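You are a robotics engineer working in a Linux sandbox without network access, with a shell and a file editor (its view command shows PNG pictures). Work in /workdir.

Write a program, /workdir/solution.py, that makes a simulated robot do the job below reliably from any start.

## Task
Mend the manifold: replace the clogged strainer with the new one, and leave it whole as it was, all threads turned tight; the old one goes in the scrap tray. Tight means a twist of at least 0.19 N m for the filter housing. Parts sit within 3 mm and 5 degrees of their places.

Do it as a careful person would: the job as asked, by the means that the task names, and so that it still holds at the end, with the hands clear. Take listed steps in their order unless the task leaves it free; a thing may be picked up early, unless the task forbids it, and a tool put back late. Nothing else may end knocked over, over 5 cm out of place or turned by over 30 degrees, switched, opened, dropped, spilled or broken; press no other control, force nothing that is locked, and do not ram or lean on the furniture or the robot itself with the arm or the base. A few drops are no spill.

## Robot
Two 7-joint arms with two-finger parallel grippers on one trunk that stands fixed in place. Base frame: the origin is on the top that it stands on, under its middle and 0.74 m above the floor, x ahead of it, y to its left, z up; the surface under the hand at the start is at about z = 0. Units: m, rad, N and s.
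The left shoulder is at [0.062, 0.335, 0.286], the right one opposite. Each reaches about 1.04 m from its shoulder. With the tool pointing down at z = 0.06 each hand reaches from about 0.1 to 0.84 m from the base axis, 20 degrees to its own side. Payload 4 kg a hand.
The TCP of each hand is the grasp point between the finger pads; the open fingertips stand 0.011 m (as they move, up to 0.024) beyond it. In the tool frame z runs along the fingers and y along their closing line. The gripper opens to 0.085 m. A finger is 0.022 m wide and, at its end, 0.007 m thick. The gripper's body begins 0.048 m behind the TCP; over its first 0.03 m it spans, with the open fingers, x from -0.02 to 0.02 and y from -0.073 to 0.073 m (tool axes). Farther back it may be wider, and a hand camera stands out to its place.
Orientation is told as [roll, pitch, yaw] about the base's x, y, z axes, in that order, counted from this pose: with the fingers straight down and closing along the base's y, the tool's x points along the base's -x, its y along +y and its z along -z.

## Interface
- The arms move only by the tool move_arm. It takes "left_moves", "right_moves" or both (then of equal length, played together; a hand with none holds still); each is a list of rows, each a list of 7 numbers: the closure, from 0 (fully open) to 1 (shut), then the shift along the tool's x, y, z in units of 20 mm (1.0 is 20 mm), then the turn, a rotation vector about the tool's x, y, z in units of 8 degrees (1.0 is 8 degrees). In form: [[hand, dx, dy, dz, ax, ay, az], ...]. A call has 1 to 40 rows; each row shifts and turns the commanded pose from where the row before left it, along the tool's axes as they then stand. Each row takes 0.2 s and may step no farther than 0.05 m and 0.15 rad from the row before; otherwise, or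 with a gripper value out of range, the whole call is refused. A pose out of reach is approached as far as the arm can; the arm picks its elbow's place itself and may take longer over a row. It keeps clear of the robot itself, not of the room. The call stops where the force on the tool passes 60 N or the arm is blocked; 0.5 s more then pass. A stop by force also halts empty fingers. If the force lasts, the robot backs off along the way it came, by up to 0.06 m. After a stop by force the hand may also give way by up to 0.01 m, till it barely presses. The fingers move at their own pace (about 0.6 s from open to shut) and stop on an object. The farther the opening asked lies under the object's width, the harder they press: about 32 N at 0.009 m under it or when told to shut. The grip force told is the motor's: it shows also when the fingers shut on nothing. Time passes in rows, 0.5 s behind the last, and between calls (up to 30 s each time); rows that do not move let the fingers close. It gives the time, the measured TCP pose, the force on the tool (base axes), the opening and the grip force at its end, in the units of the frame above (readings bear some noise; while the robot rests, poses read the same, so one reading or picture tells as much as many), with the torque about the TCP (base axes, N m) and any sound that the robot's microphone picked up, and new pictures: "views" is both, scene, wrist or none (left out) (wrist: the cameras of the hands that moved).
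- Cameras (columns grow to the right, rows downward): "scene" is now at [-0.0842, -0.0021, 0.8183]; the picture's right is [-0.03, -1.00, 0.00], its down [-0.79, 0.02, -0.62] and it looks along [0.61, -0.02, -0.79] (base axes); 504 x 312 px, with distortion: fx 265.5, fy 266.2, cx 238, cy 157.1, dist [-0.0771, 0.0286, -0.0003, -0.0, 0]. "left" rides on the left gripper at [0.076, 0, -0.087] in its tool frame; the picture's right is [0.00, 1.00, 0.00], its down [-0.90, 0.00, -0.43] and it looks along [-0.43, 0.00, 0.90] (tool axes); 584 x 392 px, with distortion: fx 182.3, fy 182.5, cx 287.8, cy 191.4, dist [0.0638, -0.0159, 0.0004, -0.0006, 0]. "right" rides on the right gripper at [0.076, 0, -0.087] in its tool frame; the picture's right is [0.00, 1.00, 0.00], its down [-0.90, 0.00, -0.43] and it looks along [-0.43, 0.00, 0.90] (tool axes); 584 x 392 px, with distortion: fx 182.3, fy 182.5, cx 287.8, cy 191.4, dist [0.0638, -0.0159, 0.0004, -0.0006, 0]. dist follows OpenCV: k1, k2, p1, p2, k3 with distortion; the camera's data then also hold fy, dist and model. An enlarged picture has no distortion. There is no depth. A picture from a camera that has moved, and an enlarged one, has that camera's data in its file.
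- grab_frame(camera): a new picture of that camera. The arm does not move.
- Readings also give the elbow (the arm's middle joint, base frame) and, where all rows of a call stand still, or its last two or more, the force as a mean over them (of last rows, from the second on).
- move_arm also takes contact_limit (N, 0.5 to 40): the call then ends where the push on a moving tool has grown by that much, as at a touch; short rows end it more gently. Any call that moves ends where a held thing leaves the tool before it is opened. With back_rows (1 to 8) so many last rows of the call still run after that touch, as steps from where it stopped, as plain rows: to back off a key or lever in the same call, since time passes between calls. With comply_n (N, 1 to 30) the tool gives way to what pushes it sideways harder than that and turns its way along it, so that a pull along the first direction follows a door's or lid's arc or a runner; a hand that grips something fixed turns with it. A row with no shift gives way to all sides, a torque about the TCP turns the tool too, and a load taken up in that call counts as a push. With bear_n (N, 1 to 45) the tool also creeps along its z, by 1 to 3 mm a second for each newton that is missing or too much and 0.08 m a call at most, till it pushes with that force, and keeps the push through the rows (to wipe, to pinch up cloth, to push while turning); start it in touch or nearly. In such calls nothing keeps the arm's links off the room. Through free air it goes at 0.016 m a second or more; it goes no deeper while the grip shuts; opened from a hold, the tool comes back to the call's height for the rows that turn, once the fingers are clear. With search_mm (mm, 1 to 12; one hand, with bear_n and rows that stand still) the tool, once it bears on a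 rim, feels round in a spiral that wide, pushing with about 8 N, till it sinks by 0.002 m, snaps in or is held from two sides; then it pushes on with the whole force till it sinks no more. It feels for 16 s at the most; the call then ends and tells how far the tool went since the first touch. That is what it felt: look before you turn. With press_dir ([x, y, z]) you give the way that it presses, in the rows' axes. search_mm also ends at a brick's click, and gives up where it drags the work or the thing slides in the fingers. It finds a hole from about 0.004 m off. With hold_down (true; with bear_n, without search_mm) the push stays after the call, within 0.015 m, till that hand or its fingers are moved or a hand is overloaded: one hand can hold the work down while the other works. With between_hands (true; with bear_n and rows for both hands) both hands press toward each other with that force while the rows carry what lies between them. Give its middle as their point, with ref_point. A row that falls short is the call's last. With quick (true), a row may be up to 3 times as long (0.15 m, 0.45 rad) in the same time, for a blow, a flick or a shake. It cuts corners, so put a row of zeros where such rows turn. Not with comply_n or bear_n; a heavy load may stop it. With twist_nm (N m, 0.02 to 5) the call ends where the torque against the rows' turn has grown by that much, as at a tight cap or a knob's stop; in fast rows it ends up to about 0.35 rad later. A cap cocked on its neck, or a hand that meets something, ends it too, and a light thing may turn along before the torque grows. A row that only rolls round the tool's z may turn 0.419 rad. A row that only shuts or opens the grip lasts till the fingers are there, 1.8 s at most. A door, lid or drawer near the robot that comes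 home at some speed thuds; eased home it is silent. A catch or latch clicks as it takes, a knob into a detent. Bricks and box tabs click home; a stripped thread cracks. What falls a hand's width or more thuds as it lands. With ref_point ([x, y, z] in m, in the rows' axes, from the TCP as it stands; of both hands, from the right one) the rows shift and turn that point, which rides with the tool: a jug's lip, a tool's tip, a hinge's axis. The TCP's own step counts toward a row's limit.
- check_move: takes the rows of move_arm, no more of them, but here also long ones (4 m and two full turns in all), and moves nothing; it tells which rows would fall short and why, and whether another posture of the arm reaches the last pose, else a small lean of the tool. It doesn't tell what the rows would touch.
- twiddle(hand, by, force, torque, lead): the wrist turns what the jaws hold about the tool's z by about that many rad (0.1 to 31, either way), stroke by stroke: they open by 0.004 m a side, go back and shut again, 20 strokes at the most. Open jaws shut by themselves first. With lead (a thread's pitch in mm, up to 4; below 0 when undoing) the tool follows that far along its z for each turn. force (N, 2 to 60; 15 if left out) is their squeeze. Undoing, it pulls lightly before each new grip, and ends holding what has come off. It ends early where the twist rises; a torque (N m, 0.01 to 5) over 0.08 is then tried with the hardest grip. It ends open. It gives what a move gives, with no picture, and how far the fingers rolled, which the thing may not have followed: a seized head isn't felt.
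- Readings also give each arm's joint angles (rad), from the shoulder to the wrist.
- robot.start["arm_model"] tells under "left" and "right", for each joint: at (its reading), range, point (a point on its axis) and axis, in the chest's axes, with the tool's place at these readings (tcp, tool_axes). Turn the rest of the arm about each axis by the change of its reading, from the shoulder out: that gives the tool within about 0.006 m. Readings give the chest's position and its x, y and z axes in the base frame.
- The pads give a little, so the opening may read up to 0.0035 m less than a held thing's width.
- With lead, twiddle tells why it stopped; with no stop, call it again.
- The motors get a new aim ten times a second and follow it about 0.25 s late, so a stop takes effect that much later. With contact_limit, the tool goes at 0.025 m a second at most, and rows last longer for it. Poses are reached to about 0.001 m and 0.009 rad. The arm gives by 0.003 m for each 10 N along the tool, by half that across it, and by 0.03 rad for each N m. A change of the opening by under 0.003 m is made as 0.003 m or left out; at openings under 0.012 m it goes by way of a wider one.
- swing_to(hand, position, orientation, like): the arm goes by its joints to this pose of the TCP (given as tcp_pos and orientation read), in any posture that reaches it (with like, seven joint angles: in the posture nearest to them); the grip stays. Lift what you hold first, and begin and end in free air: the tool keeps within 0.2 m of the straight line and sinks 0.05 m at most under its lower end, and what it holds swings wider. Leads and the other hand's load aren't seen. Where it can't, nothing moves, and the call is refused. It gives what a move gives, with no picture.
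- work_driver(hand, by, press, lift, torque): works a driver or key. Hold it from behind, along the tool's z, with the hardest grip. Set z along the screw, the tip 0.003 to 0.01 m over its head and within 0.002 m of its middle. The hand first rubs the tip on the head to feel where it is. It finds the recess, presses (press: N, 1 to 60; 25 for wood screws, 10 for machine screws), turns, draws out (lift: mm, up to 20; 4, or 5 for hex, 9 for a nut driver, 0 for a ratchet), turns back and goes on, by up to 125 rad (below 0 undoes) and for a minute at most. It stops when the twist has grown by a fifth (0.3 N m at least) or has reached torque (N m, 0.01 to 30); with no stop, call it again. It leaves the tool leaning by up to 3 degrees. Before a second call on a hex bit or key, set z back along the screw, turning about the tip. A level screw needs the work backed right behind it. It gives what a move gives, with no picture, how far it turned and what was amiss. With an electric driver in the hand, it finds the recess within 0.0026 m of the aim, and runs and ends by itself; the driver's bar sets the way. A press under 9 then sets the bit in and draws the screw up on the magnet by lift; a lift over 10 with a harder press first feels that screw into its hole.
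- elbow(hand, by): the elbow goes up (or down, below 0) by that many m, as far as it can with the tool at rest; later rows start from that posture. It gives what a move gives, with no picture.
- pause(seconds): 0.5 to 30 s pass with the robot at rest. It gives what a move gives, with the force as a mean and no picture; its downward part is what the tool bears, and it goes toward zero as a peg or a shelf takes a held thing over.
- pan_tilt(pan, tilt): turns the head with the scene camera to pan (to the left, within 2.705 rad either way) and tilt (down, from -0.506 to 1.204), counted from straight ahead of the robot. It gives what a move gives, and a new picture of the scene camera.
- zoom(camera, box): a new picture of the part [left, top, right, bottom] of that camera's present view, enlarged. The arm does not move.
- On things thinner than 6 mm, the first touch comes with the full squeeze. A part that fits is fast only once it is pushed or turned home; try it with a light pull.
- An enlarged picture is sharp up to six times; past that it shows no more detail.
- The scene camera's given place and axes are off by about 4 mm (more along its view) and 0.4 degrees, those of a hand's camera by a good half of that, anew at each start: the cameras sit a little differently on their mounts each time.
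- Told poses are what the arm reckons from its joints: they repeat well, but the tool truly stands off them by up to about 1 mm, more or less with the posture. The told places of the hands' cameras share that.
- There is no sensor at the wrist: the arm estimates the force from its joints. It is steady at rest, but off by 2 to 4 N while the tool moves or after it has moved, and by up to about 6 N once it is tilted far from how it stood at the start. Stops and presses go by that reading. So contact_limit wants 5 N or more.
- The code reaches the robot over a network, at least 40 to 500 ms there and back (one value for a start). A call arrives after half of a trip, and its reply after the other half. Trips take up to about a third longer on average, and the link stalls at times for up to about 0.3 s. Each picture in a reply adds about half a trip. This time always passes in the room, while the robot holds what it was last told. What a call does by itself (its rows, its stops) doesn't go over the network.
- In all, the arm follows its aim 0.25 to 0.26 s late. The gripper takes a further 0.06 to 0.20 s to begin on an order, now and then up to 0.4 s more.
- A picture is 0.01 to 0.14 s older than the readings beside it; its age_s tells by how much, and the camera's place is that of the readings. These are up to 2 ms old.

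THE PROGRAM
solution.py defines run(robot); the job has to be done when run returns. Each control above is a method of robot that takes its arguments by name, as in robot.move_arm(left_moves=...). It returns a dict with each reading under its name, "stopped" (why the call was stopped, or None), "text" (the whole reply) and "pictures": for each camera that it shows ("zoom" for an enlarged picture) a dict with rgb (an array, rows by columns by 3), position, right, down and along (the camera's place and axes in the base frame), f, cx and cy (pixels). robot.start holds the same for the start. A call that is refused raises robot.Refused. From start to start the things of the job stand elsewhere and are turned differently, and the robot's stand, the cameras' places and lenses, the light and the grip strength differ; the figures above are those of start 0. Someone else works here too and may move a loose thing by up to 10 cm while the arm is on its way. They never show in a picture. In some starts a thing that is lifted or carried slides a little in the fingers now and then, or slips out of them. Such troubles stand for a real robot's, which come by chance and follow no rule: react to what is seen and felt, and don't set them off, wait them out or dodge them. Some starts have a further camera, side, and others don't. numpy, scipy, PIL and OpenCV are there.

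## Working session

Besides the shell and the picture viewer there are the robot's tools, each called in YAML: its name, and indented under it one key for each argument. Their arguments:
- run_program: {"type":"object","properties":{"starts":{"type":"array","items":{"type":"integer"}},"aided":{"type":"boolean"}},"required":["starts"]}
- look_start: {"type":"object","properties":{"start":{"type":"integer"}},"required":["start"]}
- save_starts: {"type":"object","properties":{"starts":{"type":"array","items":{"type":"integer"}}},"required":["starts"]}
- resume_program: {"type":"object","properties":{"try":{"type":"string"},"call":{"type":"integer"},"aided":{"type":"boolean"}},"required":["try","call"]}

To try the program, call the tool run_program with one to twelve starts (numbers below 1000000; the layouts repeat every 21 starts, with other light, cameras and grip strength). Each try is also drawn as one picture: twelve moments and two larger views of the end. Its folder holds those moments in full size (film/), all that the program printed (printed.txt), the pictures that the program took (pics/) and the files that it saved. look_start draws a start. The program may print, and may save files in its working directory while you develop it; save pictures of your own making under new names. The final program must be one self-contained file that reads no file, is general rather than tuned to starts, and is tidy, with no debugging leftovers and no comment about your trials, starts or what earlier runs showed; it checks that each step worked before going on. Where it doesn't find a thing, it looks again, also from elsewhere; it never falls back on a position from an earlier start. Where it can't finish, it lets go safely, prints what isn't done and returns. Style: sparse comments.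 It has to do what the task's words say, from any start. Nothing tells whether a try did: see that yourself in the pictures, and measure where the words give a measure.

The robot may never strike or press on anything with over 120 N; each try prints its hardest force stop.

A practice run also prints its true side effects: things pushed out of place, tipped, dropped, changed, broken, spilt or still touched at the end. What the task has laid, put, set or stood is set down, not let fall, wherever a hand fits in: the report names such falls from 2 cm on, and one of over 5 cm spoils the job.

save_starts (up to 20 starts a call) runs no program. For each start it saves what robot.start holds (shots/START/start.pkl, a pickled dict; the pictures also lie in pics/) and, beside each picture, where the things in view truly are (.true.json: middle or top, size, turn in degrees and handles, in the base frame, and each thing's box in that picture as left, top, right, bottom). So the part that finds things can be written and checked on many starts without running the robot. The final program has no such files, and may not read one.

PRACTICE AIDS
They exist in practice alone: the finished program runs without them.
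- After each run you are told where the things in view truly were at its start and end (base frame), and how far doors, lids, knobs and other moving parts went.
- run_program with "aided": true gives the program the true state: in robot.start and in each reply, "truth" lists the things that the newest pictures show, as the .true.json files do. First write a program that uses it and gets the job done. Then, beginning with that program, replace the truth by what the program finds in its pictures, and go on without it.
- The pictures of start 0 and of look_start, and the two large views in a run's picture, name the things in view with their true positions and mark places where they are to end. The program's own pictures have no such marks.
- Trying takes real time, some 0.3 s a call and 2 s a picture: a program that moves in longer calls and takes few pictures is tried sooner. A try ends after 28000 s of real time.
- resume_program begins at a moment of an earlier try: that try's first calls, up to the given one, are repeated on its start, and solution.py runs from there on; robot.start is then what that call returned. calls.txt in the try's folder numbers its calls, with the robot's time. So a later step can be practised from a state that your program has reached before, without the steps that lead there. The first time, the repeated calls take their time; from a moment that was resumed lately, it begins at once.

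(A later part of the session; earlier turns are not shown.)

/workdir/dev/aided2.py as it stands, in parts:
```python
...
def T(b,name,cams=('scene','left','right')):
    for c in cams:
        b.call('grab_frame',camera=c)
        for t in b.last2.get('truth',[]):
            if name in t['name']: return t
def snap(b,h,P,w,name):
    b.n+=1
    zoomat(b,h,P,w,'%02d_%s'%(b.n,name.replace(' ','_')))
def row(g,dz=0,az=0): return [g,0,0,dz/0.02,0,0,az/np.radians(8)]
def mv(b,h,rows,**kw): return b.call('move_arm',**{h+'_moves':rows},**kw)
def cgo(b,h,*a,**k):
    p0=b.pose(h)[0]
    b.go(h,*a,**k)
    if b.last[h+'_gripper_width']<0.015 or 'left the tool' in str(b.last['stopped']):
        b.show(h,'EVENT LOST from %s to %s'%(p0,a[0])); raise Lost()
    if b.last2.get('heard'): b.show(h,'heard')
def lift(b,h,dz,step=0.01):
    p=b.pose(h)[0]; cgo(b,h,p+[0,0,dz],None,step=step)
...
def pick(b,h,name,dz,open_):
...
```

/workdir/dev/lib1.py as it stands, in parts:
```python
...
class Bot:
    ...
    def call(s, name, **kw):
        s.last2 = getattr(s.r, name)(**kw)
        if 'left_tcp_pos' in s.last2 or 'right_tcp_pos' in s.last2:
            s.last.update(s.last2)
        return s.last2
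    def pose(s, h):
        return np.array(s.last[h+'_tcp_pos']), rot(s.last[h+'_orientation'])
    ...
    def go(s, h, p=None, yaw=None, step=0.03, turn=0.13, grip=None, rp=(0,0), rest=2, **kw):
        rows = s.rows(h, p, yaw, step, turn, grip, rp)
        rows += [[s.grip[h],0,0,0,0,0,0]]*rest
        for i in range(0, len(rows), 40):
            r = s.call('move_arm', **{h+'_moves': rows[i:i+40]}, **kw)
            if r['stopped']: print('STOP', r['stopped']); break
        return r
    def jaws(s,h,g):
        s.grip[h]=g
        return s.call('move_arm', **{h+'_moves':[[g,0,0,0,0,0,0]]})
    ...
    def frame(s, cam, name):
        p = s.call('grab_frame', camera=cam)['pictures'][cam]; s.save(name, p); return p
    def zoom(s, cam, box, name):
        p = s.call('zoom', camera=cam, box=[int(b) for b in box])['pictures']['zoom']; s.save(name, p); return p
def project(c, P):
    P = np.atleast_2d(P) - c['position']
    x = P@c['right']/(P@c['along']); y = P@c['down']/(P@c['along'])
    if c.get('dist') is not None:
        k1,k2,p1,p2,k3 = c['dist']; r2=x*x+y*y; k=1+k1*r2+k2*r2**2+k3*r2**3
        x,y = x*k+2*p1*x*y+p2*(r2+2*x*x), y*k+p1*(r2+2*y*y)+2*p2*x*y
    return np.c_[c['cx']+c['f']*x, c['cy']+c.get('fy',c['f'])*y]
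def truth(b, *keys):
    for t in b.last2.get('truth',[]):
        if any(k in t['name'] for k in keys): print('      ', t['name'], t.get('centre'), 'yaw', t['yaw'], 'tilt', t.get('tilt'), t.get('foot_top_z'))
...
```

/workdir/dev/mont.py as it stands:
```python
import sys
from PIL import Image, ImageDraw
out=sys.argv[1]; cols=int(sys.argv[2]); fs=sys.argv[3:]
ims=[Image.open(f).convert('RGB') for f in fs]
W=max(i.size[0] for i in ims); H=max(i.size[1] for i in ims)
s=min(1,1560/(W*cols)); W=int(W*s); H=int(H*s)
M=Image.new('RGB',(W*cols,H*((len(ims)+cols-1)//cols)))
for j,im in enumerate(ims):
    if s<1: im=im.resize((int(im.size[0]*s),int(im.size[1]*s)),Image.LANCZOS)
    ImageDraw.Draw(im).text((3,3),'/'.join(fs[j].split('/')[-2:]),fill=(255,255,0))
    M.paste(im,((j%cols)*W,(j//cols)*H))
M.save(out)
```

```bash
cd /workdir/runs/ && sed -e 's/ q \[[^]]*\]//' 009_start2/printed.txt | cut -c1-260
```

```text
press t=252.8 right [0.53, 0.0003, 0.163] [0.004, -0.005, 0.005] F [-2.1, 1.1, 10.3] T [-0.27, 0.01, -0.03] w 0.0241 gf 33.9 {}
press t=254.0 right [0.53, 0.0003, 0.1629] [0.004, -0.005, 0.005] F [-2.5, 0.7, 11.9] T [-0.32, 0.02, -0.04] w 0.0241 gf 33.8 {}
press t=255.1 right [0.53, 0.0003, 0.1629] [0.004, -0.005, 0.005] F [-2.4, 0.8, 11.8] T [-0.3, 0.01, -0.03] w 0.0241 gf 34.0 {}
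press t=256.3 right [0.53, 0.0003, 0.1629] [0.004, -0.005, 0.005] F [-2.9, 0.4, 13.4] T [-0.31, 0.04, -0.02] w 0.0241 gf 33.6 {}
press t=257.5 right [0.53, 0.0003, 0.1626] [0.004, -0.005, 0.005] F [-3.2, 0.2, 14.4] T [-0.32, 0.06, -0.04] w 0.0241 gf 33.7 {}
press t=258.7 right [0.5299, 0.0002, 0.1619] [0.002, -0.007, 0.005] F [-3.4, -0.8, 15.5] T [-0.23, 0.06, 0.05] w 0.0241 gf 34.5 {'heard': 'snap'}
   inhand retainer [  1.1  -0.2 -17.9] tilt 1 at [5.299e-01 2.000e-04 1.619e-01]
       new strainer [0.531, 0.0, 0.108] yaw 96.0 tilt 0 [0.08, 0.135]
       filter retainer [0.531, 0.0, 0.144] yaw 90.0 tilt 1 [0.135, 0.152]
       filter housing [0.419, -0.19, 0.066] yaw 102.0 tilt 0 [0.018, 0.114]
       clogged strainer [0.549, -0.241, 0.05] yaw 91.0 tilt 0 [0.022, 0.077]
       sprayer manifold [0.53, 0.0, 0.082] yaw 90.0 tilt 0 [0.018, 0.146]
       scrap tray [0.55, -0.24, 0.033] yaw 90.0 tilt 0 [0.018, 0.048]
 t=260.1 right [0.5301, 0.0004, 0.1619] [-0.003, 0.0, -0.002] F [-4.4, -1.4, 15.0] T [-0.04, 0.1, 0.03] w 0.0241 gf 33.2 {}
       new strainer [0.531, 0.0, 0.108] yaw 96.0 tilt 0 [0.08, 0.135]
       filter retainer [0.53, 0.0, 0.144] yaw 90.0 tilt 0 [0.135, 0.152]
       filter housing [0.419, -0.19, 0.066] yaw 102.0 tilt 0 [0.018, 0.114]
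       clogged strainer [0.549, -0.241, 0.05] yaw 91.0 tilt 0 [0.022, 0.077]
       sprayer manifold [0.53, 0.0, 0.082] yaw 90.0 tilt 0 [0.018, 0.146]
       scrap tray [0.55, -0.24, 0.033] yaw 90.0 tilt 0 [0.018, 0.048]
grip housing t=273.4 right [0.4193, -0.1906, 0.0948] [-0.004, 0.004, -0.002] F [-0.7, -0.3, 2.6] T [0.07, -0.18, -0.05] w 0.0473 gf 33.9 {}
   inhand housing [ -0.3  -0.4 -28.8] tilt 0 at [ 0.4193 -0.1906  0.0948]
   inhand housing [  0.2   0.4 -28.8] tilt 1 at [ 0.4188 -0.1904  0.2448]
   inhand housing [  0.9  -0.5 -29.5] tilt 1 at [5.291e-01 5.000e-04 2.445e-01]
over t=285.6 right [0.5301, 0.0007, 0.1645] [-0.002, -0.005, -0.201] F [0.6, -0.2, -2.5] T [0.0, 0.11, 0.05] w 0.0473 gf 33.8 {}
STOP stopped in row 14 (right hand): the force on the tool changed by as much as was asked; the commanded pose now lies on the row's line, as far along as the tool got
rest t=289.0 right [0.53, 0.0003, 0.1527] [-0.005, 0.004, -0.201] F [0.6, 1.0, -2.1] T [-0.04, 0.15, 0.02] w 0.0473 gf 33.7 {'stopped': "stopped in row 14 (right hand): the force on the tool changed by as much as was asked; the commanded pose now lies on the r
   inhand housing [  0.   -0.3 -29.7] tilt 0 at [5.300e-01 3.000e-04 1.527e-01]
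tw t=356.6 right [0.5307, 0.0005, 0.1443] [0.009, -0.005, 0.668] F [0.6, 0.2, 2.1] T [-0.13, 0.08, 0.02] w 0.0708 gf 0.1 {'fingers rolled': 17.977, 'strokes': 6}
       filter housing [0.53, 0.0, 0.115] yaw 140.0 tilt 0 [0.067, 0.163]
tw t=380.8 right [0.5307, 0.0008, 0.1444] [-0.003, 0.005, -2.217] F [2.2, 0.2, 0.4] T [-0.03, 0.39, -0.02] w 0.0705 gf 0.1 {'stopped': 'the twist at the wrist rose to the torque asked for', 'fingers rolled': 0.559, 'strokes': 2}
       filter housing [0.53, 0.0, 0.114] yaw 93.0 tilt 0 [0.066, 0.162]
shut t=382.6 right [0.5308, 0.0008, 0.1444] [-0.002, 0.005, -2.217] F [1.4, 0.0, 0.4] T [-0.01, 0.27, -0.01] w 0.0476 gf 33.2 {}
undo t=383.8 right [0.5309, 0.001, 0.1445] [-0.002, 0.005, -2.178] F [0.9, 1.9, 1.1] T [-0.15, 0.05, -0.26] w 0.0476 gf 33.8 {}
undo t=384.9 right [0.5307, 0.0009, 0.1445] [0.0, 0.005, -2.121] F [-0.6, 1.8, 0.0] T [-0.14, 0.01, -0.05] w 0.0473 gf 32.0 {}
undo t=386.1 right [0.5307, 0.001, 0.1445] [0.0, 0.006, -2.082] F [0.7, 0.4, -0.8] T [0.0, 0.08, -0.27] w 0.0473 gf 31.7 {}
undo t=387.3 right [0.5307, 0.001, 0.1446] [0.0, 0.005, -2.03] F [1.8, 1.5, -0.3] T [-0.32, 0.2, -0.25] w 0.0473 gf 31.8 {}
undo t=388.5 right [0.5307, 0.001, 0.1446] [0.0, 0.006, -1.974] F [1.4, 1.0, -0.4] T [-0.2, 0.2, -0.18] w 0.0473 gf 31.6 {}
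undo t=389.6 right [0.5306, 0.001, 0.1446] [0.0, 0.005, -1.928] F [1.0, 0.4, 0.6] T [-0.09, 0.12, -0.31] w 0.0473 gf 31.6 {}
undo t=390.8 right [0.5306, 0.001, 0.1446] [0.0, 0.005, -1.875] F [1.4, 1.2, -0.1] T [-0.13, 0.29, -0.12] w 0.0473 gf 31.6 {}
undo t=392.0 right [0.5305, 0.001, 0.1447] [0.0, 0.005, -1.82] F [1.5, 0.7, -1.4] T [-0.15, 0.23, -0.04] w 0.0473 gf 32.1 {}
undo t=393.2 right [0.5305, 0.001, 0.1447] [0.0, 0.005, -1.772] F [-0.2, 0.8, 1.1] T [-0.28, -0.02, -0.09] w 0.0473 gf 31.6 {}
undo t=394.3 right [0.5304, 0.001, 0.1446] [0.0, 0.005, -1.723] F [1.3, 1.2, 0.4] T [-0.38, 0.14, 0.0] w 0.0473 gf 32.2 {}
       filter housing [0.53, 0.0, 0.115] yaw 115.0 tilt 0 [0.067, 0.163]
do t=395.7 right [0.5304, 0.001, 0.1446] [0.0, 0.005, -1.754] F [0.2, 0.9, 1.2] T [-0.33, 0.04, 0.05] w 0.0473 gf 31.8 {}
       filter housing [0.53, 0.0, 0.115] yaw 113.0 tilt 0 [0.067, 0.163]
do t=396.9 right [0.5304, 0.0009, 0.1446] [0.0, 0.005, -1.796] F [-0.1, 0.4, 0.8] T [-0.25, -0.03, 0.11] w 0.0473 gf 32.7 {}
       filter housing [0.53, 0.0, 0.115] yaw 111.0 tilt 0 [0.067, 0.163]
do t=398.2 right [0.5304, 0.0009, 0.1446] [0.0, 0.005, -1.836] F [1.9, 1.8, -0.2] T [-0.38, 0.29, 0.09] w 0.0473 gf 31.2 {}
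       filter housing [0.53, 0.0, 0.115] yaw 109.0 tilt 0 [0.067, 0.163]
do t=399.5 right [0.5305, 0.0009, 0.1445] [0.0, 0.005, -1.875] F [0.6, 1.5, 1.3] T [-0.38, 0.13, 0.11] w 0.0473 gf 31.9 {}
       filter housing [0.53, 0.0, 0.115] yaw 107.0 tilt 0 [0.067, 0.163]
do t=400.8 right [0.5305, 0.0009, 0.1445] [0.0, 0.005, -1.913] F [0.6, 0.0, 1.1] T [-0.11, 0.04, 0.16] w 0.0473 gf 31.9 {}
       filter housing [0.53, 0.0, 0.115] yaw 104.0 tilt 0 [0.067, 0.163]
do t=402.1 right [0.5305, 0.0009, 0.1445] [0.0, 0.005, -1.95] F [0.2, -0.6, -0.8] T [0.04, 0.09, 0.24] w 0.0473 gf 32.1 {}
       filter housing [0.53, 0.0, 0.115] yaw 102.0 tilt 0 [0.067, 0.163]
do t=403.4 right [0.5306, 0.0009, 0.1445] [0.0, 0.006, -1.993] F [0.1, 0.0, 2.0] T [-0.11, -0.04, 0.28] w 0.0473 gf 31.9 {}
       filter housing [0.53, 0.0, 0.115] yaw 100.0 tilt 0 [0.067, 0.163]
do t=404.8 right [0.5306, 0.0009, 0.1445] [0.0, 0.005, -2.03] F [0.8, 0.0, 0.8] T [-0.08, 0.1, 0.23] w 0.0473 gf 31.9 {}
       filter housing [0.53, 0.0, 0.114] yaw 98.0 tilt 0 [0.066, 0.162]
do t=406.2 right [0.5306, 0.0009, 0.1444] [0.0, 0.005, -2.066] F [0.3, 0.7, 0.0] T [-0.2, 0.12, 0.36] w 0.0473 gf 31.7 {}
       filter housing [0.53, 0.0, 0.114] yaw 96.0 tilt 0 [0.066, 0.162]
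do t=407.5 right [0.5306, 0.0009, 0.1444] [0.0, 0.005, -2.11] F [0.6, 0.4, -0.4] T [-0.18, 0.13, 0.39] w 0.0473 gf 32.4 {}
       filter housing [0.53, 0.0, 0.114] yaw 93.0 tilt 0 [0.066, 0.162]
do t=408.8 right [0.5307, 0.0009, 0.1444] [0.0, 0.005, -2.149] F [1.3, 0.4, -0.2] T [-0.25, 0.21, 0.33] w 0.0473 gf 32.2 {}
       filter housing [0.53, 0.0, 0.114] yaw 91.0 tilt 0 [0.066, 0.162]
do t=410.1 right [0.5307, 0.0009, 0.1444] [0.0, 0.005, -2.183] F [-0.6, -0.5, -0.5] T [-0.16, -0.13, 0.53] w 0.0473 gf 31.6 {}
       filter housing [0.53, 0.0, 0.114] yaw 89.0 tilt 0 [0.066, 0.162]
do t=411.4 right [0.5307, 0.001, 0.1443] [0.0, 0.005, -2.215] F [1.3, 1.8, -0.1] T [-0.33, 0.13, 0.64] w 0.0473 gf 32.8 {}
       filter housing [0.53, 0.0, 0.114] yaw 89.0 tilt 0 [0.066, 0.162]
do t=412.7 right [0.5307, 0.001, 0.1443] [0.0, 0.005, -2.256] F [1.6, 1.0, -0.5] T [-0.13, 0.11, 0.58] w 0.0476 gf 32.9 {}
       filter housing [0.53, 0.0, 0.114] yaw 89.0 tilt 0 [0.066, 0.162]
do t=413.9 right [0.5308, 0.001, 0.1442] [0.0, 0.005, -2.304] F [0.3, -0.3, 0.5] T [-0.13, -0.08, 0.64] w 0.0481 gf 33.7 {}
       filter housing [0.53, 0.0, 0.114] yaw 89.0 tilt 0 [0.066, 0.162]
do t=415.2 right [0.5308, 0.001, 0.1442] [-0.002, 0.005, -2.342] F [2.8, 0.3, -0.7] T [-0.03, 0.25, 0.38] w 0.0481 gf 33.8 {}
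       filter housing [0.53, 0.0, 0.114] yaw 89.0 tilt 0 [0.066, 0.162]
do t=416.6 right [0.5309, 0.001, 0.1441] [-0.002, 0.005, -2.384] F [0.5, 0.8, -0.2] T [-0.24, 0.06, 0.42] w 0.0481 gf 33.2 {}
       filter housing [0.53, 0.0, 0.114] yaw 89.0 tilt 0 [0.066, 0.162]
do t=417.8 right [0.531, 0.0012, 0.1441] [-0.002, 0.005, -2.428] F [0.5, 1.1, -1.1] T [-0.34, 0.05, 0.35] w 0.0481 gf 34.2 {}
       filter housing [0.53, 0.0, 0.114] yaw 89.0 tilt 0 [0.066, 0.162]
do t=419.1 right [0.531, 0.0012, 0.1441] [-0.002, 0.005, -2.47] F [1.9, 0.7, -0.8] T [-0.28, 0.25, 0.16] w 0.0476 gf 33.6 {}
       filter housing [0.53, 0.0, 0.114] yaw 89.0 tilt 0 [0.066, 0.162]
do t=420.4 right [0.5306, 0.0008, 0.1441] [-0.003, -0.002, -2.517] F [1.0, -0.4, -0.9] T [-0.28, 0.15, 0.2] w 0.0476 gf 32.8 {}
       filter housing [0.53, 0.0, 0.114] yaw 89.0 tilt 0 [0.066, 0.162]
do t=421.7 right [0.5307, 0.0006, 0.1441] [-0.007, 0.003, -2.557] F [0.2, -0.8, -1.8] T [-0.15, 0.03, 0.18] w 0.0473 gf 31.3 {}
       filter housing [0.53, 0.0, 0.114] yaw 89.0 tilt 0 [0.066, 0.162]
do t=423.0 right [0.5302, 0.0003, 0.1442] [-0.005, 0.004, -2.58] F [-0.6, -1.2, 1.5] T [-0.1, -0.01, 0.53] w 0.0473 gf 31.5 {}
       filter housing [0.53, 0.0, 0.114] yaw 89.0 tilt 0 [0.066, 0.162]
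do t=424.3 right [0.5303, 0.0005, 0.1441] [-0.005, 0.002, -2.621] F [-2.0, -0.5, -0.1] T [0.03, 0.06, 0.66] w 0.0476 gf 33.1 {}
       filter housing [0.53, 0.0, 0.114] yaw 89.0 tilt 0 [0.066, 0.162]
do t=425.6 right [0.5306, 0.0006, 0.1441] [-0.005, 0.004, -2.656] F [2.4, 0.7, -1.1] T [-0.23, 0.26, 0.55] w 0.0476 gf 33.6 {}
       filter housing [0.53, 0.0, 0.114] yaw 89.0 tilt 0 [0.066, 0.162]
do t=426.9 right [0.5307, 0.0007, 0.1441] [-0.005, 0.004, -2.703] F [-0.5, -0.6, -1.4] T [0.05, -0.21, 0.58] w 0.0481 gf 33.6 {}
       filter housing [0.53, 0.0, 0.114] yaw 89.0 tilt 0 [0.066, 0.162]
```

```bash
cd /workdir && cat > dev/colstat.py <<'EOF'
import pickle, numpy as np, json, sys
sys.path.insert(0,'dev')
from lib1 import project
def samp(c,P,r=1):
    uv=project(c,[P])[0]; u,v=int(round(uv[0])),int(round(uv[1]))
    im=c['rgb'].astype(float)
    if not(r<=u<im.shape[1]-r and r<=v<im.shape[0]-r): return np.full(3,np.nan)
    return im[v-r:v+r+1,u-r:u+r+1].reshape(-1,3).mean(0)
def f(x): return '%5.2f %5.2f %3.0f'%(np.log((x[0]+4)/(x[1]+4)),np.log((x[2]+4)/(x[1]+4)),x[1])
print('board | table | tray | teal | housing | blue')
for i in range(20):
    s=pickle.load(open(f'shots/{i}/start.pkl','rb'))
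    t={t['name']:t for t in json.load(open(f'shots/{i}/pics/000_scene.true.json'))['things']}
    ns=t['new strainer']['centre']
    for cam in ('scene','left','right'):
        c=s['pictures'][cam]
        print(i,cam[:2],'%3.0f'%c['f'],' | '.join(f(samp(c,P,r)) for P,r in (([0.39,-0.1,0.018],3),([0.45,-0.37,0],1),([0.55,-0.24,0.022],2),([0.487,0,0.025],0),([0.53,0,0.13],1),(ns,0))))
EOF
python3 dev/colstat.py; python3 dev/mont.py m0.png 4 shots/{0,1,2,3,4,5,6,7,8,9,10,11,12,13,14,15,16,17,18,19}/pics/000_left.png
```

```text
board | table | tray | teal | housing | blue
0 sc 266  0.19 -0.39 155 |  0.08 -0.25 154 |  0.18 -1.30 181 | -0.42  0.05  92 | -0.00  0.01  56 | -0.29  0.46  83
0 le 182  0.31 -0.45 141 |  0.30 -0.41 116 |  0.30 -1.45 168 | -0.29  0.00  87 |  0.10 -0.09  50 | -0.21  0.42  96
0 ri 182  0.29 -0.44 152 |  0.19 -0.33 148 |  0.28 -1.36 180 | -0.20 -0.02 103 |  0.10 -0.13  45 | -0.21  0.47  43
1 sc 284  0.27 -0.43 140 |  0.13 -0.27 156 |  0.26 -1.37 163 | -0.39  0.03  82 |  0.12 -0.09  36 | -0.02  0.19  52
1 le 182  0.26 -0.43 149 |  0.24 -0.39 125 |  0.25 -1.40 168 | -0.42  0.05  96 |  0.04 -0.07  53 | -0.21  0.45 100
1 ri 182  0.25 -0.41 165 |  0.14 -0.27 171 |  0.25 -1.36 182 | -0.34  0.04 108 |  0.06 -0.07  49 | -0.24  0.32  67
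2 sc 259  0.22 -0.38 135 |  0.10 -0.23 144 |  0.21 -1.32 161 | -0.42  0.05  78 |  0.07 -0.06  32 | -0.25  0.33  63
2 le 182  0.23 -0.38 140 |  0.12 -0.23 153 |  0.22 -1.32 168 | -0.42  0.08  84 |  0.01 -0.01  56 | -0.36  0.49  59
2 ri 182  0.28 -0.39 158 |  0.17 -0.27 156 |  0.28 -1.33 181 | -0.26  0.04 101 |  0.09 -0.08  50 | -0.17  0.30  71
3 sc 271  0.29 -0.45 124 |  0.18 -0.31 119 |  0.27 -1.45 140 | -0.43  0.02  76 |  0.10 -0.10  41 | -0.20  0.32  58
3 le 182  0.32 -0.49 117 |   nan   nan nan |  0.30 -1.56 134 | -0.41 -0.01  77 |  0.15 -0.22  28 | -0.28  0.41  61
3 ri 182  0.32 -0.47 120 |  0.23 -0.35 103 |  0.32 -1.50 126 | -0.22 -0.04  93 |  0.21 -0.19  26 | -0.18  0.19  52
4 sc 286  0.37 -0.49 132 |  0.27 -0.36 117 |  0.35 -1.52 147 |  0.16 -0.25  78 |  0.24 -0.24  26 | -0.14  0.21  59
4 le 182  0.30 -0.45 138 |  0.23 -0.32 124 |  0.29 -1.45 155 | -0.35  0.02  78 |  0.11 -0.07  50 | -0.28  0.44  93
4 ri 182  0.30 -0.43 126 |  0.19 -0.31 113 |  0.30 -1.45 137 | -0.20 -0.02  85 |  0.11 -0.13  37 | -0.20  0.25  46
5 sc 241  0.27 -0.45 133 |  0.15 -0.31 133 |  0.25 -1.37 152 | -0.30 -0.01  73 |  0.04 -0.04  55 | -0.34  0.47  69
5 le 182  0.27 -0.41 167 |  0.16 -0.27 162 |  0.25 -1.36 194 | -0.39  0.05 108 |  0.04 -0.01  78 | -0.29  0.44  67
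5 ri 182  0.33 -0.47 133 |  0.22 -0.36 126 |  0.33 -1.40 149 | -0.18 -0.06  94 |  0.26 -0.24  23 | -0.15  0.11  40
6 sc 274  0.28 -0.47 144 |  0.16 -0.32 140 |  0.27 -1.47 163 |  0.03 -0.24  98 |  0.19 -0.21  28 |  0.06  0.05  58
6 le 182  0.28 -0.45 135 |  0.21 -0.35 122 |  0.26 -1.46 154 | -0.39  0.02  83 |  0.06 -0.06  63 | -0.37  0.48  57
6 ri 182  0.24 -0.41 134 |  0.13 -0.28 130 |  0.23 -1.31 152 | -0.28  0.01  94 |  0.07 -0.09  33 | -0.19  0.26  43
7 sc 269  0.31 -0.46 127 |  0.17 -0.32 137 |  0.29 -1.39 152 | -0.27  0.04  64 |  0.07 -0.13  45 | -0.28  0.39  74
7 le 182  0.25 -0.46 117 |  0.12 -0.31 123 |  0.23 -1.43 142 | -0.34  0.04  66 |  0.02 -0.07  40 | -0.25  0.39  82
7 ri 182  0.19 -0.37 136 |  0.07 -0.25 134 |  0.18 -1.25 162 | -0.32  0.04  83 | -0.00 -0.06  29 | -0.27  0.25  42
8 sc 262  0.22 -0.42 123 |  0.09 -0.29 123 |  0.20 -1.38 137 | -0.43  0.05  68 | -0.03 -0.05  49 | -0.37  0.51  45
8 le 182  0.28 -0.44 137 |  0.18 -0.32 132 |  0.26 -1.41 159 | -0.37  0.03  89 |  0.13 -0.21  32 | -0.25  0.34  72
8 ri 182  0.27 -0.44 126 |  0.15 -0.31 122 |  0.25 -1.40 143 | -0.32  0.00  81 |  0.18 -0.32  26 | -0.20  0.24  45
9 sc 266  0.27 -0.44 133 |  0.15 -0.33 123 |  0.25 -1.46 152 | -0.42  0.00  74 |  0.08 -0.06  41 | -0.31  0.38  60
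9 le 182  0.25 -0.45 186 |  0.18 -0.32 174 |  0.17 -1.39 215 | -0.39  0.03 113 |  0.03 -0.06  82 | -0.72  0.68  29
9 ri 182  0.26 -0.46 113 |  0.15 -0.34 107 |  0.26 -1.40 128 | -0.26 -0.01  74 |  0.04 -0.07  41 | -0.26  0.38  31
10 sc 285  0.27 -0.42 128 |  0.17 -0.30 144 |  0.25 -1.42 159 | -0.14 -0.09  75 |  0.17 -0.15  25 | -0.22  0.32  67
10 le 182  0.31 -0.46 128 |  0.18 -0.31 145 |  0.29 -1.40 159 | -0.34  0.01  79 |  0.10 -0.06  48 | -0.20  0.34 100
10 ri 182  0.26 -0.43 134 |  0.14 -0.31 149 |  0.24 -1.23 166 | -0.19 -0.01  95 |  0.07 -0.11  38 | -0.14  0.23  50
11 sc 232  0.30 -0.42 137 |  0.18 -0.26 151 |  0.28 -1.38 162 | -0.23 -0.02  80 |  0.18 -0.14  27 | -0.17  0.30  54
11 le 182  0.27 -0.41 133 |  0.17 -0.27 141 |  0.25 -1.39 156 | -0.37  0.06  84 |  0.11 -0.11  35 | -0.22  0.45  76
11 ri 182  0.27 -0.39 182 |  0.16 -0.27 194 |  0.19 -1.17 210 | -0.25  0.03 118 |  0.12 -0.07  47 | -0.18  0.41  50
12 sc 274  0.30 -0.47 117 |  0.16 -0.32 137 |  0.27 -1.48 148 | -0.38 -0.02  62 |  0.18 -0.22  22 | -0.04  0.07  48
12 le 182  0.13 -0.35 118 |  0.08 -0.27 116 |  0.11 -1.37 151 | -0.53  0.11  71 | -0.12  0.03  43 | -0.57  0.54  56
12 ri 182  0.30 -0.42 122 |  0.18 -0.31 132 |  0.29 -1.43 149 | -0.21  0.01  82 |  0.26 -0.28  17 | -0.17  0.23  54
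13 sc 217  0.33 -0.47 119 |  0.21 -0.33 126 |  0.30 -1.47 142 | -0.29 -0.04  68 |  0.17 -0.18  27 |  0.07  0.12  52
13 le 182  0.34 -0.43 113 |  0.27 -0.33 113 |  0.31 -1.45 137 | -0.36  0.06  66 |  0.10 -0.02  48 | -0.29  0.49  60
13 ri 182  0.31 -0.44 126 |  0.19 -0.33 129 |  0.29 -1.30 148 | -0.24 -0.02  86 |  0.18 -0.21  22 | -0.15  0.20  45
14 sc 212  0.27 -0.47 148 |  0.20 -0.38 129 |  0.26 -1.44 161 |  0.18 -0.30 136 |  0.15 -0.23  29 |  0.03  0.09  59
14 le 182  0.29 -0.49 142 |  0.20 -0.35 141 |  0.28 -1.42 164 | -0.36 -0.01  83 |  0.10 -0.21  41 | -0.28  0.43  74
14 ri 182  0.27 -0.47 134 |  0.15 -0.35 129 |  0.27 -1.45 149 | -0.25 -0.03  85 |  0.09 -0.10  46 | -0.30  0.37  39
15 sc 226  0.25 -0.42 143 |  0.13 -0.28 143 |  0.24 -1.31 158 | -0.36  0.04  78 |  0.05 -0.04  52 | -0.27  0.38  60
15 le 182  0.27 -0.45 166 |  0.20 -0.36 154 |  0.26 -1.40 190 | -0.36  0.00 106 |  0.06 -0.10  57 | -0.26  0.42  95
15 ri 182  0.24 -0.41 136 |  0.12 -0.28 138 |  0.23 -1.32 153 | -0.33  0.03  82 |  0.06 -0.05  40 | -0.20  0.26  51
16 sc 264  0.33 -0.48 118 |  0.20 -0.34 119 |  0.30 -1.50 135 | -0.28 -0.06  65 |  0.20 -0.15  23 | -0.16  0.27  44
16 le 182  0.30 -0.47 121 |  0.23 -0.33 110 |  0.28 -1.46 138 | -0.31  0.03  71 |  0.06 -0.08  52 | -0.21  0.41  85
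16 ri 182  0.31 -0.47 117 |  0.19 -0.34 114 |  0.29 -1.48 131 | -0.27 -0.03  71 |  0.17 -0.19  32 | -0.28  0.45  29
17 sc 235  0.26 -0.40 140 |  0.13 -0.26 155 |  0.24 -1.36 166 | -0.32  0.06  72 |  0.07 -0.11  30 | -0.21  0.31  60
17 le 182  0.25 -0.40 123 |  0.23 -0.38 114 |  0.22 -1.36 151 | -0.37  0.08  73 |  0.02 -0.03  47 | -0.32  0.39  47
17 ri 182  0.24 -0.38 127 |  0.11 -0.26 137 |  0.22 -1.27 153 | -0.31  0.04  83 |  0.02 -0.03  45 | -0.22  0.26  46
18 sc 278  0.33 -0.46 138 |  0.23 -0.32 125 |  0.32 -1.44 155 | -0.37  0.00  84 |  0.18 -0.12  44 | -0.26  0.36  80
18 le 182  0.34 -0.51 138 |   nan   nan nan |  0.33 -1.56 151 | -0.38 -0.03  91 |  0.13 -0.13  55 | -0.27  0.40  76
18 ri 182  0.31 -0.44 142 |  0.21 -0.32 123 |  0.30 -1.38 157 | -0.17 -0.01 113 |  0.10 -0.06  55 | -0.15  0.29  47
19 sc 274  0.29 -0.44 141 |  0.18 -0.29 133 |  0.27 -1.44 164 |  0.11 -0.21 109 |  0.18 -0.14  27 | -0.14  0.29  56
19 le 182  0.26 -0.43 116 |  0.14 -0.28 112 |  0.24 -1.47 137 | -0.41  0.03  65 |  0.03 -0.06  43 | -0.25  0.39  90
19 ri 182  0.29 -0.44 143 |  0.19 -0.32 130 |  0.28 -1.36 166 | -0.21 -0.02  93 |  0.14 -0.12  38 | -0.13  0.22  53
```

View /workdir/m0.png

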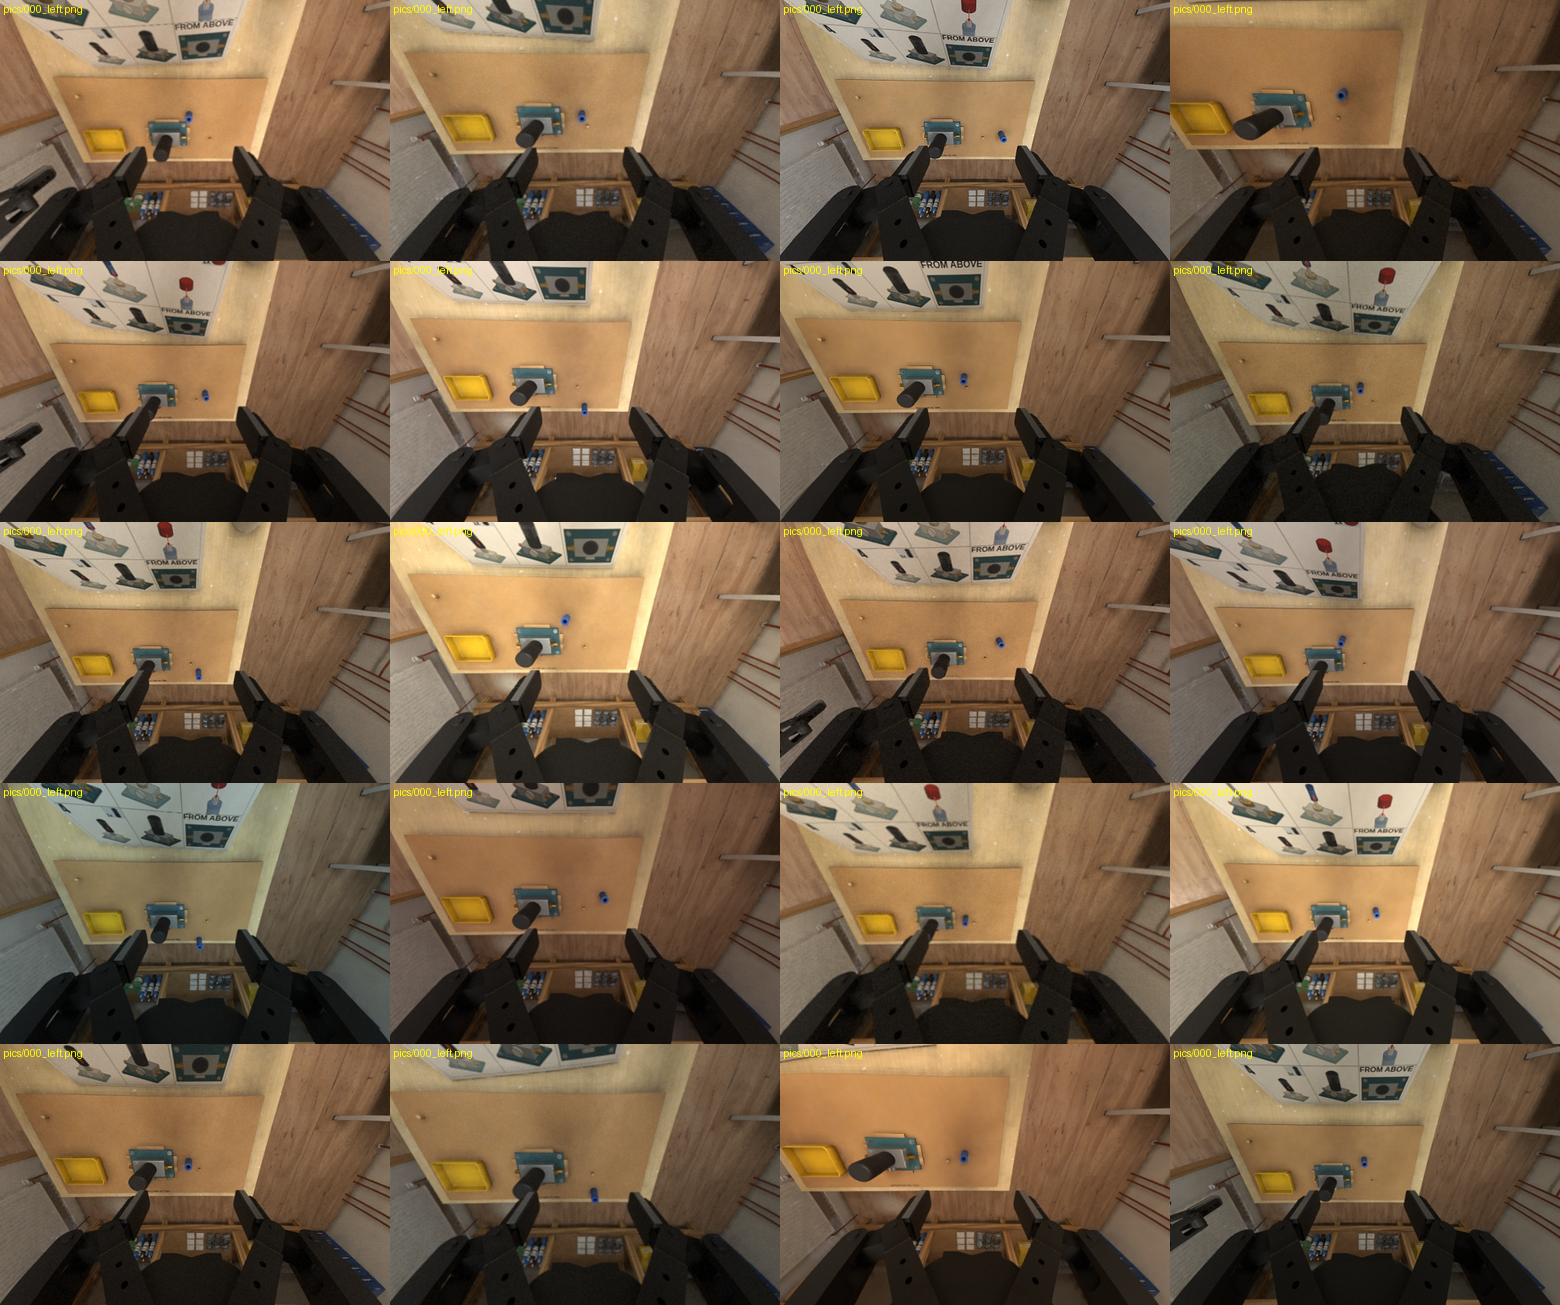

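```bash
cd /workdir && cat > dev/data1.py <<'EOF'
def views(b,name):
    t=T(b,name)
    if t is None: print('EVENT gone',name); return
    print('FELL',t['name'],t['centre'],t['tilt'],t['yaw'])
    c=np.array(t['centre'])
    if c[2]<-0.05 or abs(c[1])>0.42 or c[0]>0.75: return
    h='left' if c[1]>0.03 else 'right'; o='right' if h=='left' else 'left'
    b.go(o,[0.47,0.3 if o=='left' else -0.3,0.3],0)
    b.go(h,[0.5,0.1 if h=='left' else -0.1,0.32],0,grip=0); b.n+=1; b.frame(h,'%02d_over_%s'%(b.n,name)); b.zoom(h,[110,20,470,261],'%02d_overz_%s'%(b.n,name))
    w=50 if name=='housing' else 35
    for dx,dy in ((0.0,0.06),(0.06,-0.06)):
        b.go(h,[max(c[0],0.38)+dx,c[1]+dy,0.2],0); snap(b,h,c,w,'lie_'+name)
def job(robot):
    b = Bot(robot); L='left'; R='right'; X,Y=0.53,0.0
    rng=np.random.default_rng(int(abs(robot.start['left_tcp_pos'][0])*1e4))
    b.zoom('scene',[100,60,400,246],'00_scene')
    for h,o,sg in ((L,R,1),(R,L,-1)):
        b.go(o,[0.47,-sg*0.3,0.3],0)
        b.go(h,[0.5,sg*0.1,0.32],0); b.n+=1; b.frame(h,'%02d_over'%b.n); b.zoom(h,[110,20,470,261],'%02d_overz'%b.n)
        for z,yaw in ((0.28,0),(0.2,0),(0.2,sg*np.pi),(0.28,sg*np.pi)):
            b.go(h,[X,Y,z],yaw,turn=0.149); snap(b,h,[X,Y,0.125 if z<0.25 else 0.1],105 if z<0.25 else 70,'cal_'+h)
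        if h==L: b.go(h,[0.47,0.3,0.3],0,turn=0.149)
    A=-4.4
    z=0.142
    for i in range(8):
        b.go(R,[X,Y,0.2 if i==0 else z],A,step=0.015,turn=0.149,grip=0.2)
        if i==0: b.go(R,[X,Y,z],A)
        b.jaws(R,1)
        z+=0.002
        b.go(R,[X,Y,z],A+4.19,turn=0.149); z0=b.pose(R)[0][2]
        if i>3:
            mv(b,R,[row(1,-0.001)]*3+[row(1)]*2)
            if b.pose(R)[0][2]-z0>0.0015: break
            mv(b,R,[row(1,0.001)]*3)
        b.jaws(R,0.2)
    def wide(h,name):
        p=b.pose(h)[0]; b.n+=1; b.zoom(h,[128,95,448,310] if name=='housing' else [178,115,398,263],'%02d_hover_%s'%(b.n,name)); truth(b,name)
    def drop(h,z,to,name):
        wide(h,name)
        s=rng.uniform(0.1,1); p=np.array([X,Y])*(1-s)+np.array(to)*s
        cgo(b,h,[*p,z],0); print('drop',name,p)
        b.jaws(h,0.1); b.call('pause',seconds=3); views(b,name)
    def mani(h):
        b.go(h,[X-0.01,Y,0.2],0,grip=0.3); snap(b,h,[X,Y,0.08],80,'mani_'+h)
    try:
        lift(b,R,0.082); drop(R,0.238,[0.44,-0.1],'housing')
    except Lost: return views(b,'housing')
    try:
        b.go(L,[0.47,0.3,0.3],0); mani(R)
        pick(b,R,'retainer',0.01,0.4); lift(b,R,0.018,0.004); drop(R,0.18,[0.44,-0.02],'retainer')
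    except Lost: views(b,'retainer')
    try:
        b.go(L,[0.47,0.3,0.3],0); mani(R)
        pick(b,R,'clogged',-0.002,0.4); lift(b,R,0.073); drop(R,0.206,[0.54,-0.13],'clogged')
    except Lost: views(b,'clogged')
    try:
        b.go(R,[0.47,-0.3,0.3],0); mani(L)
        c=T(b,'new')['centre']
        pick(b,L,'new',-0.002,0.4); lift(b,L,0.135); cgo(b,L,[X,Y,0.206],0); d=np.array(c[:2])-[X,Y]
        drop(L,0.206,[X,Y]+d/np.linalg.norm(d)*0.11,'new')
    except Lost: views(b,'new')
EOF
cat dev/lib1.py dev/aided2.py dev/data1.py > solution.py
```

```text
(no output)
```

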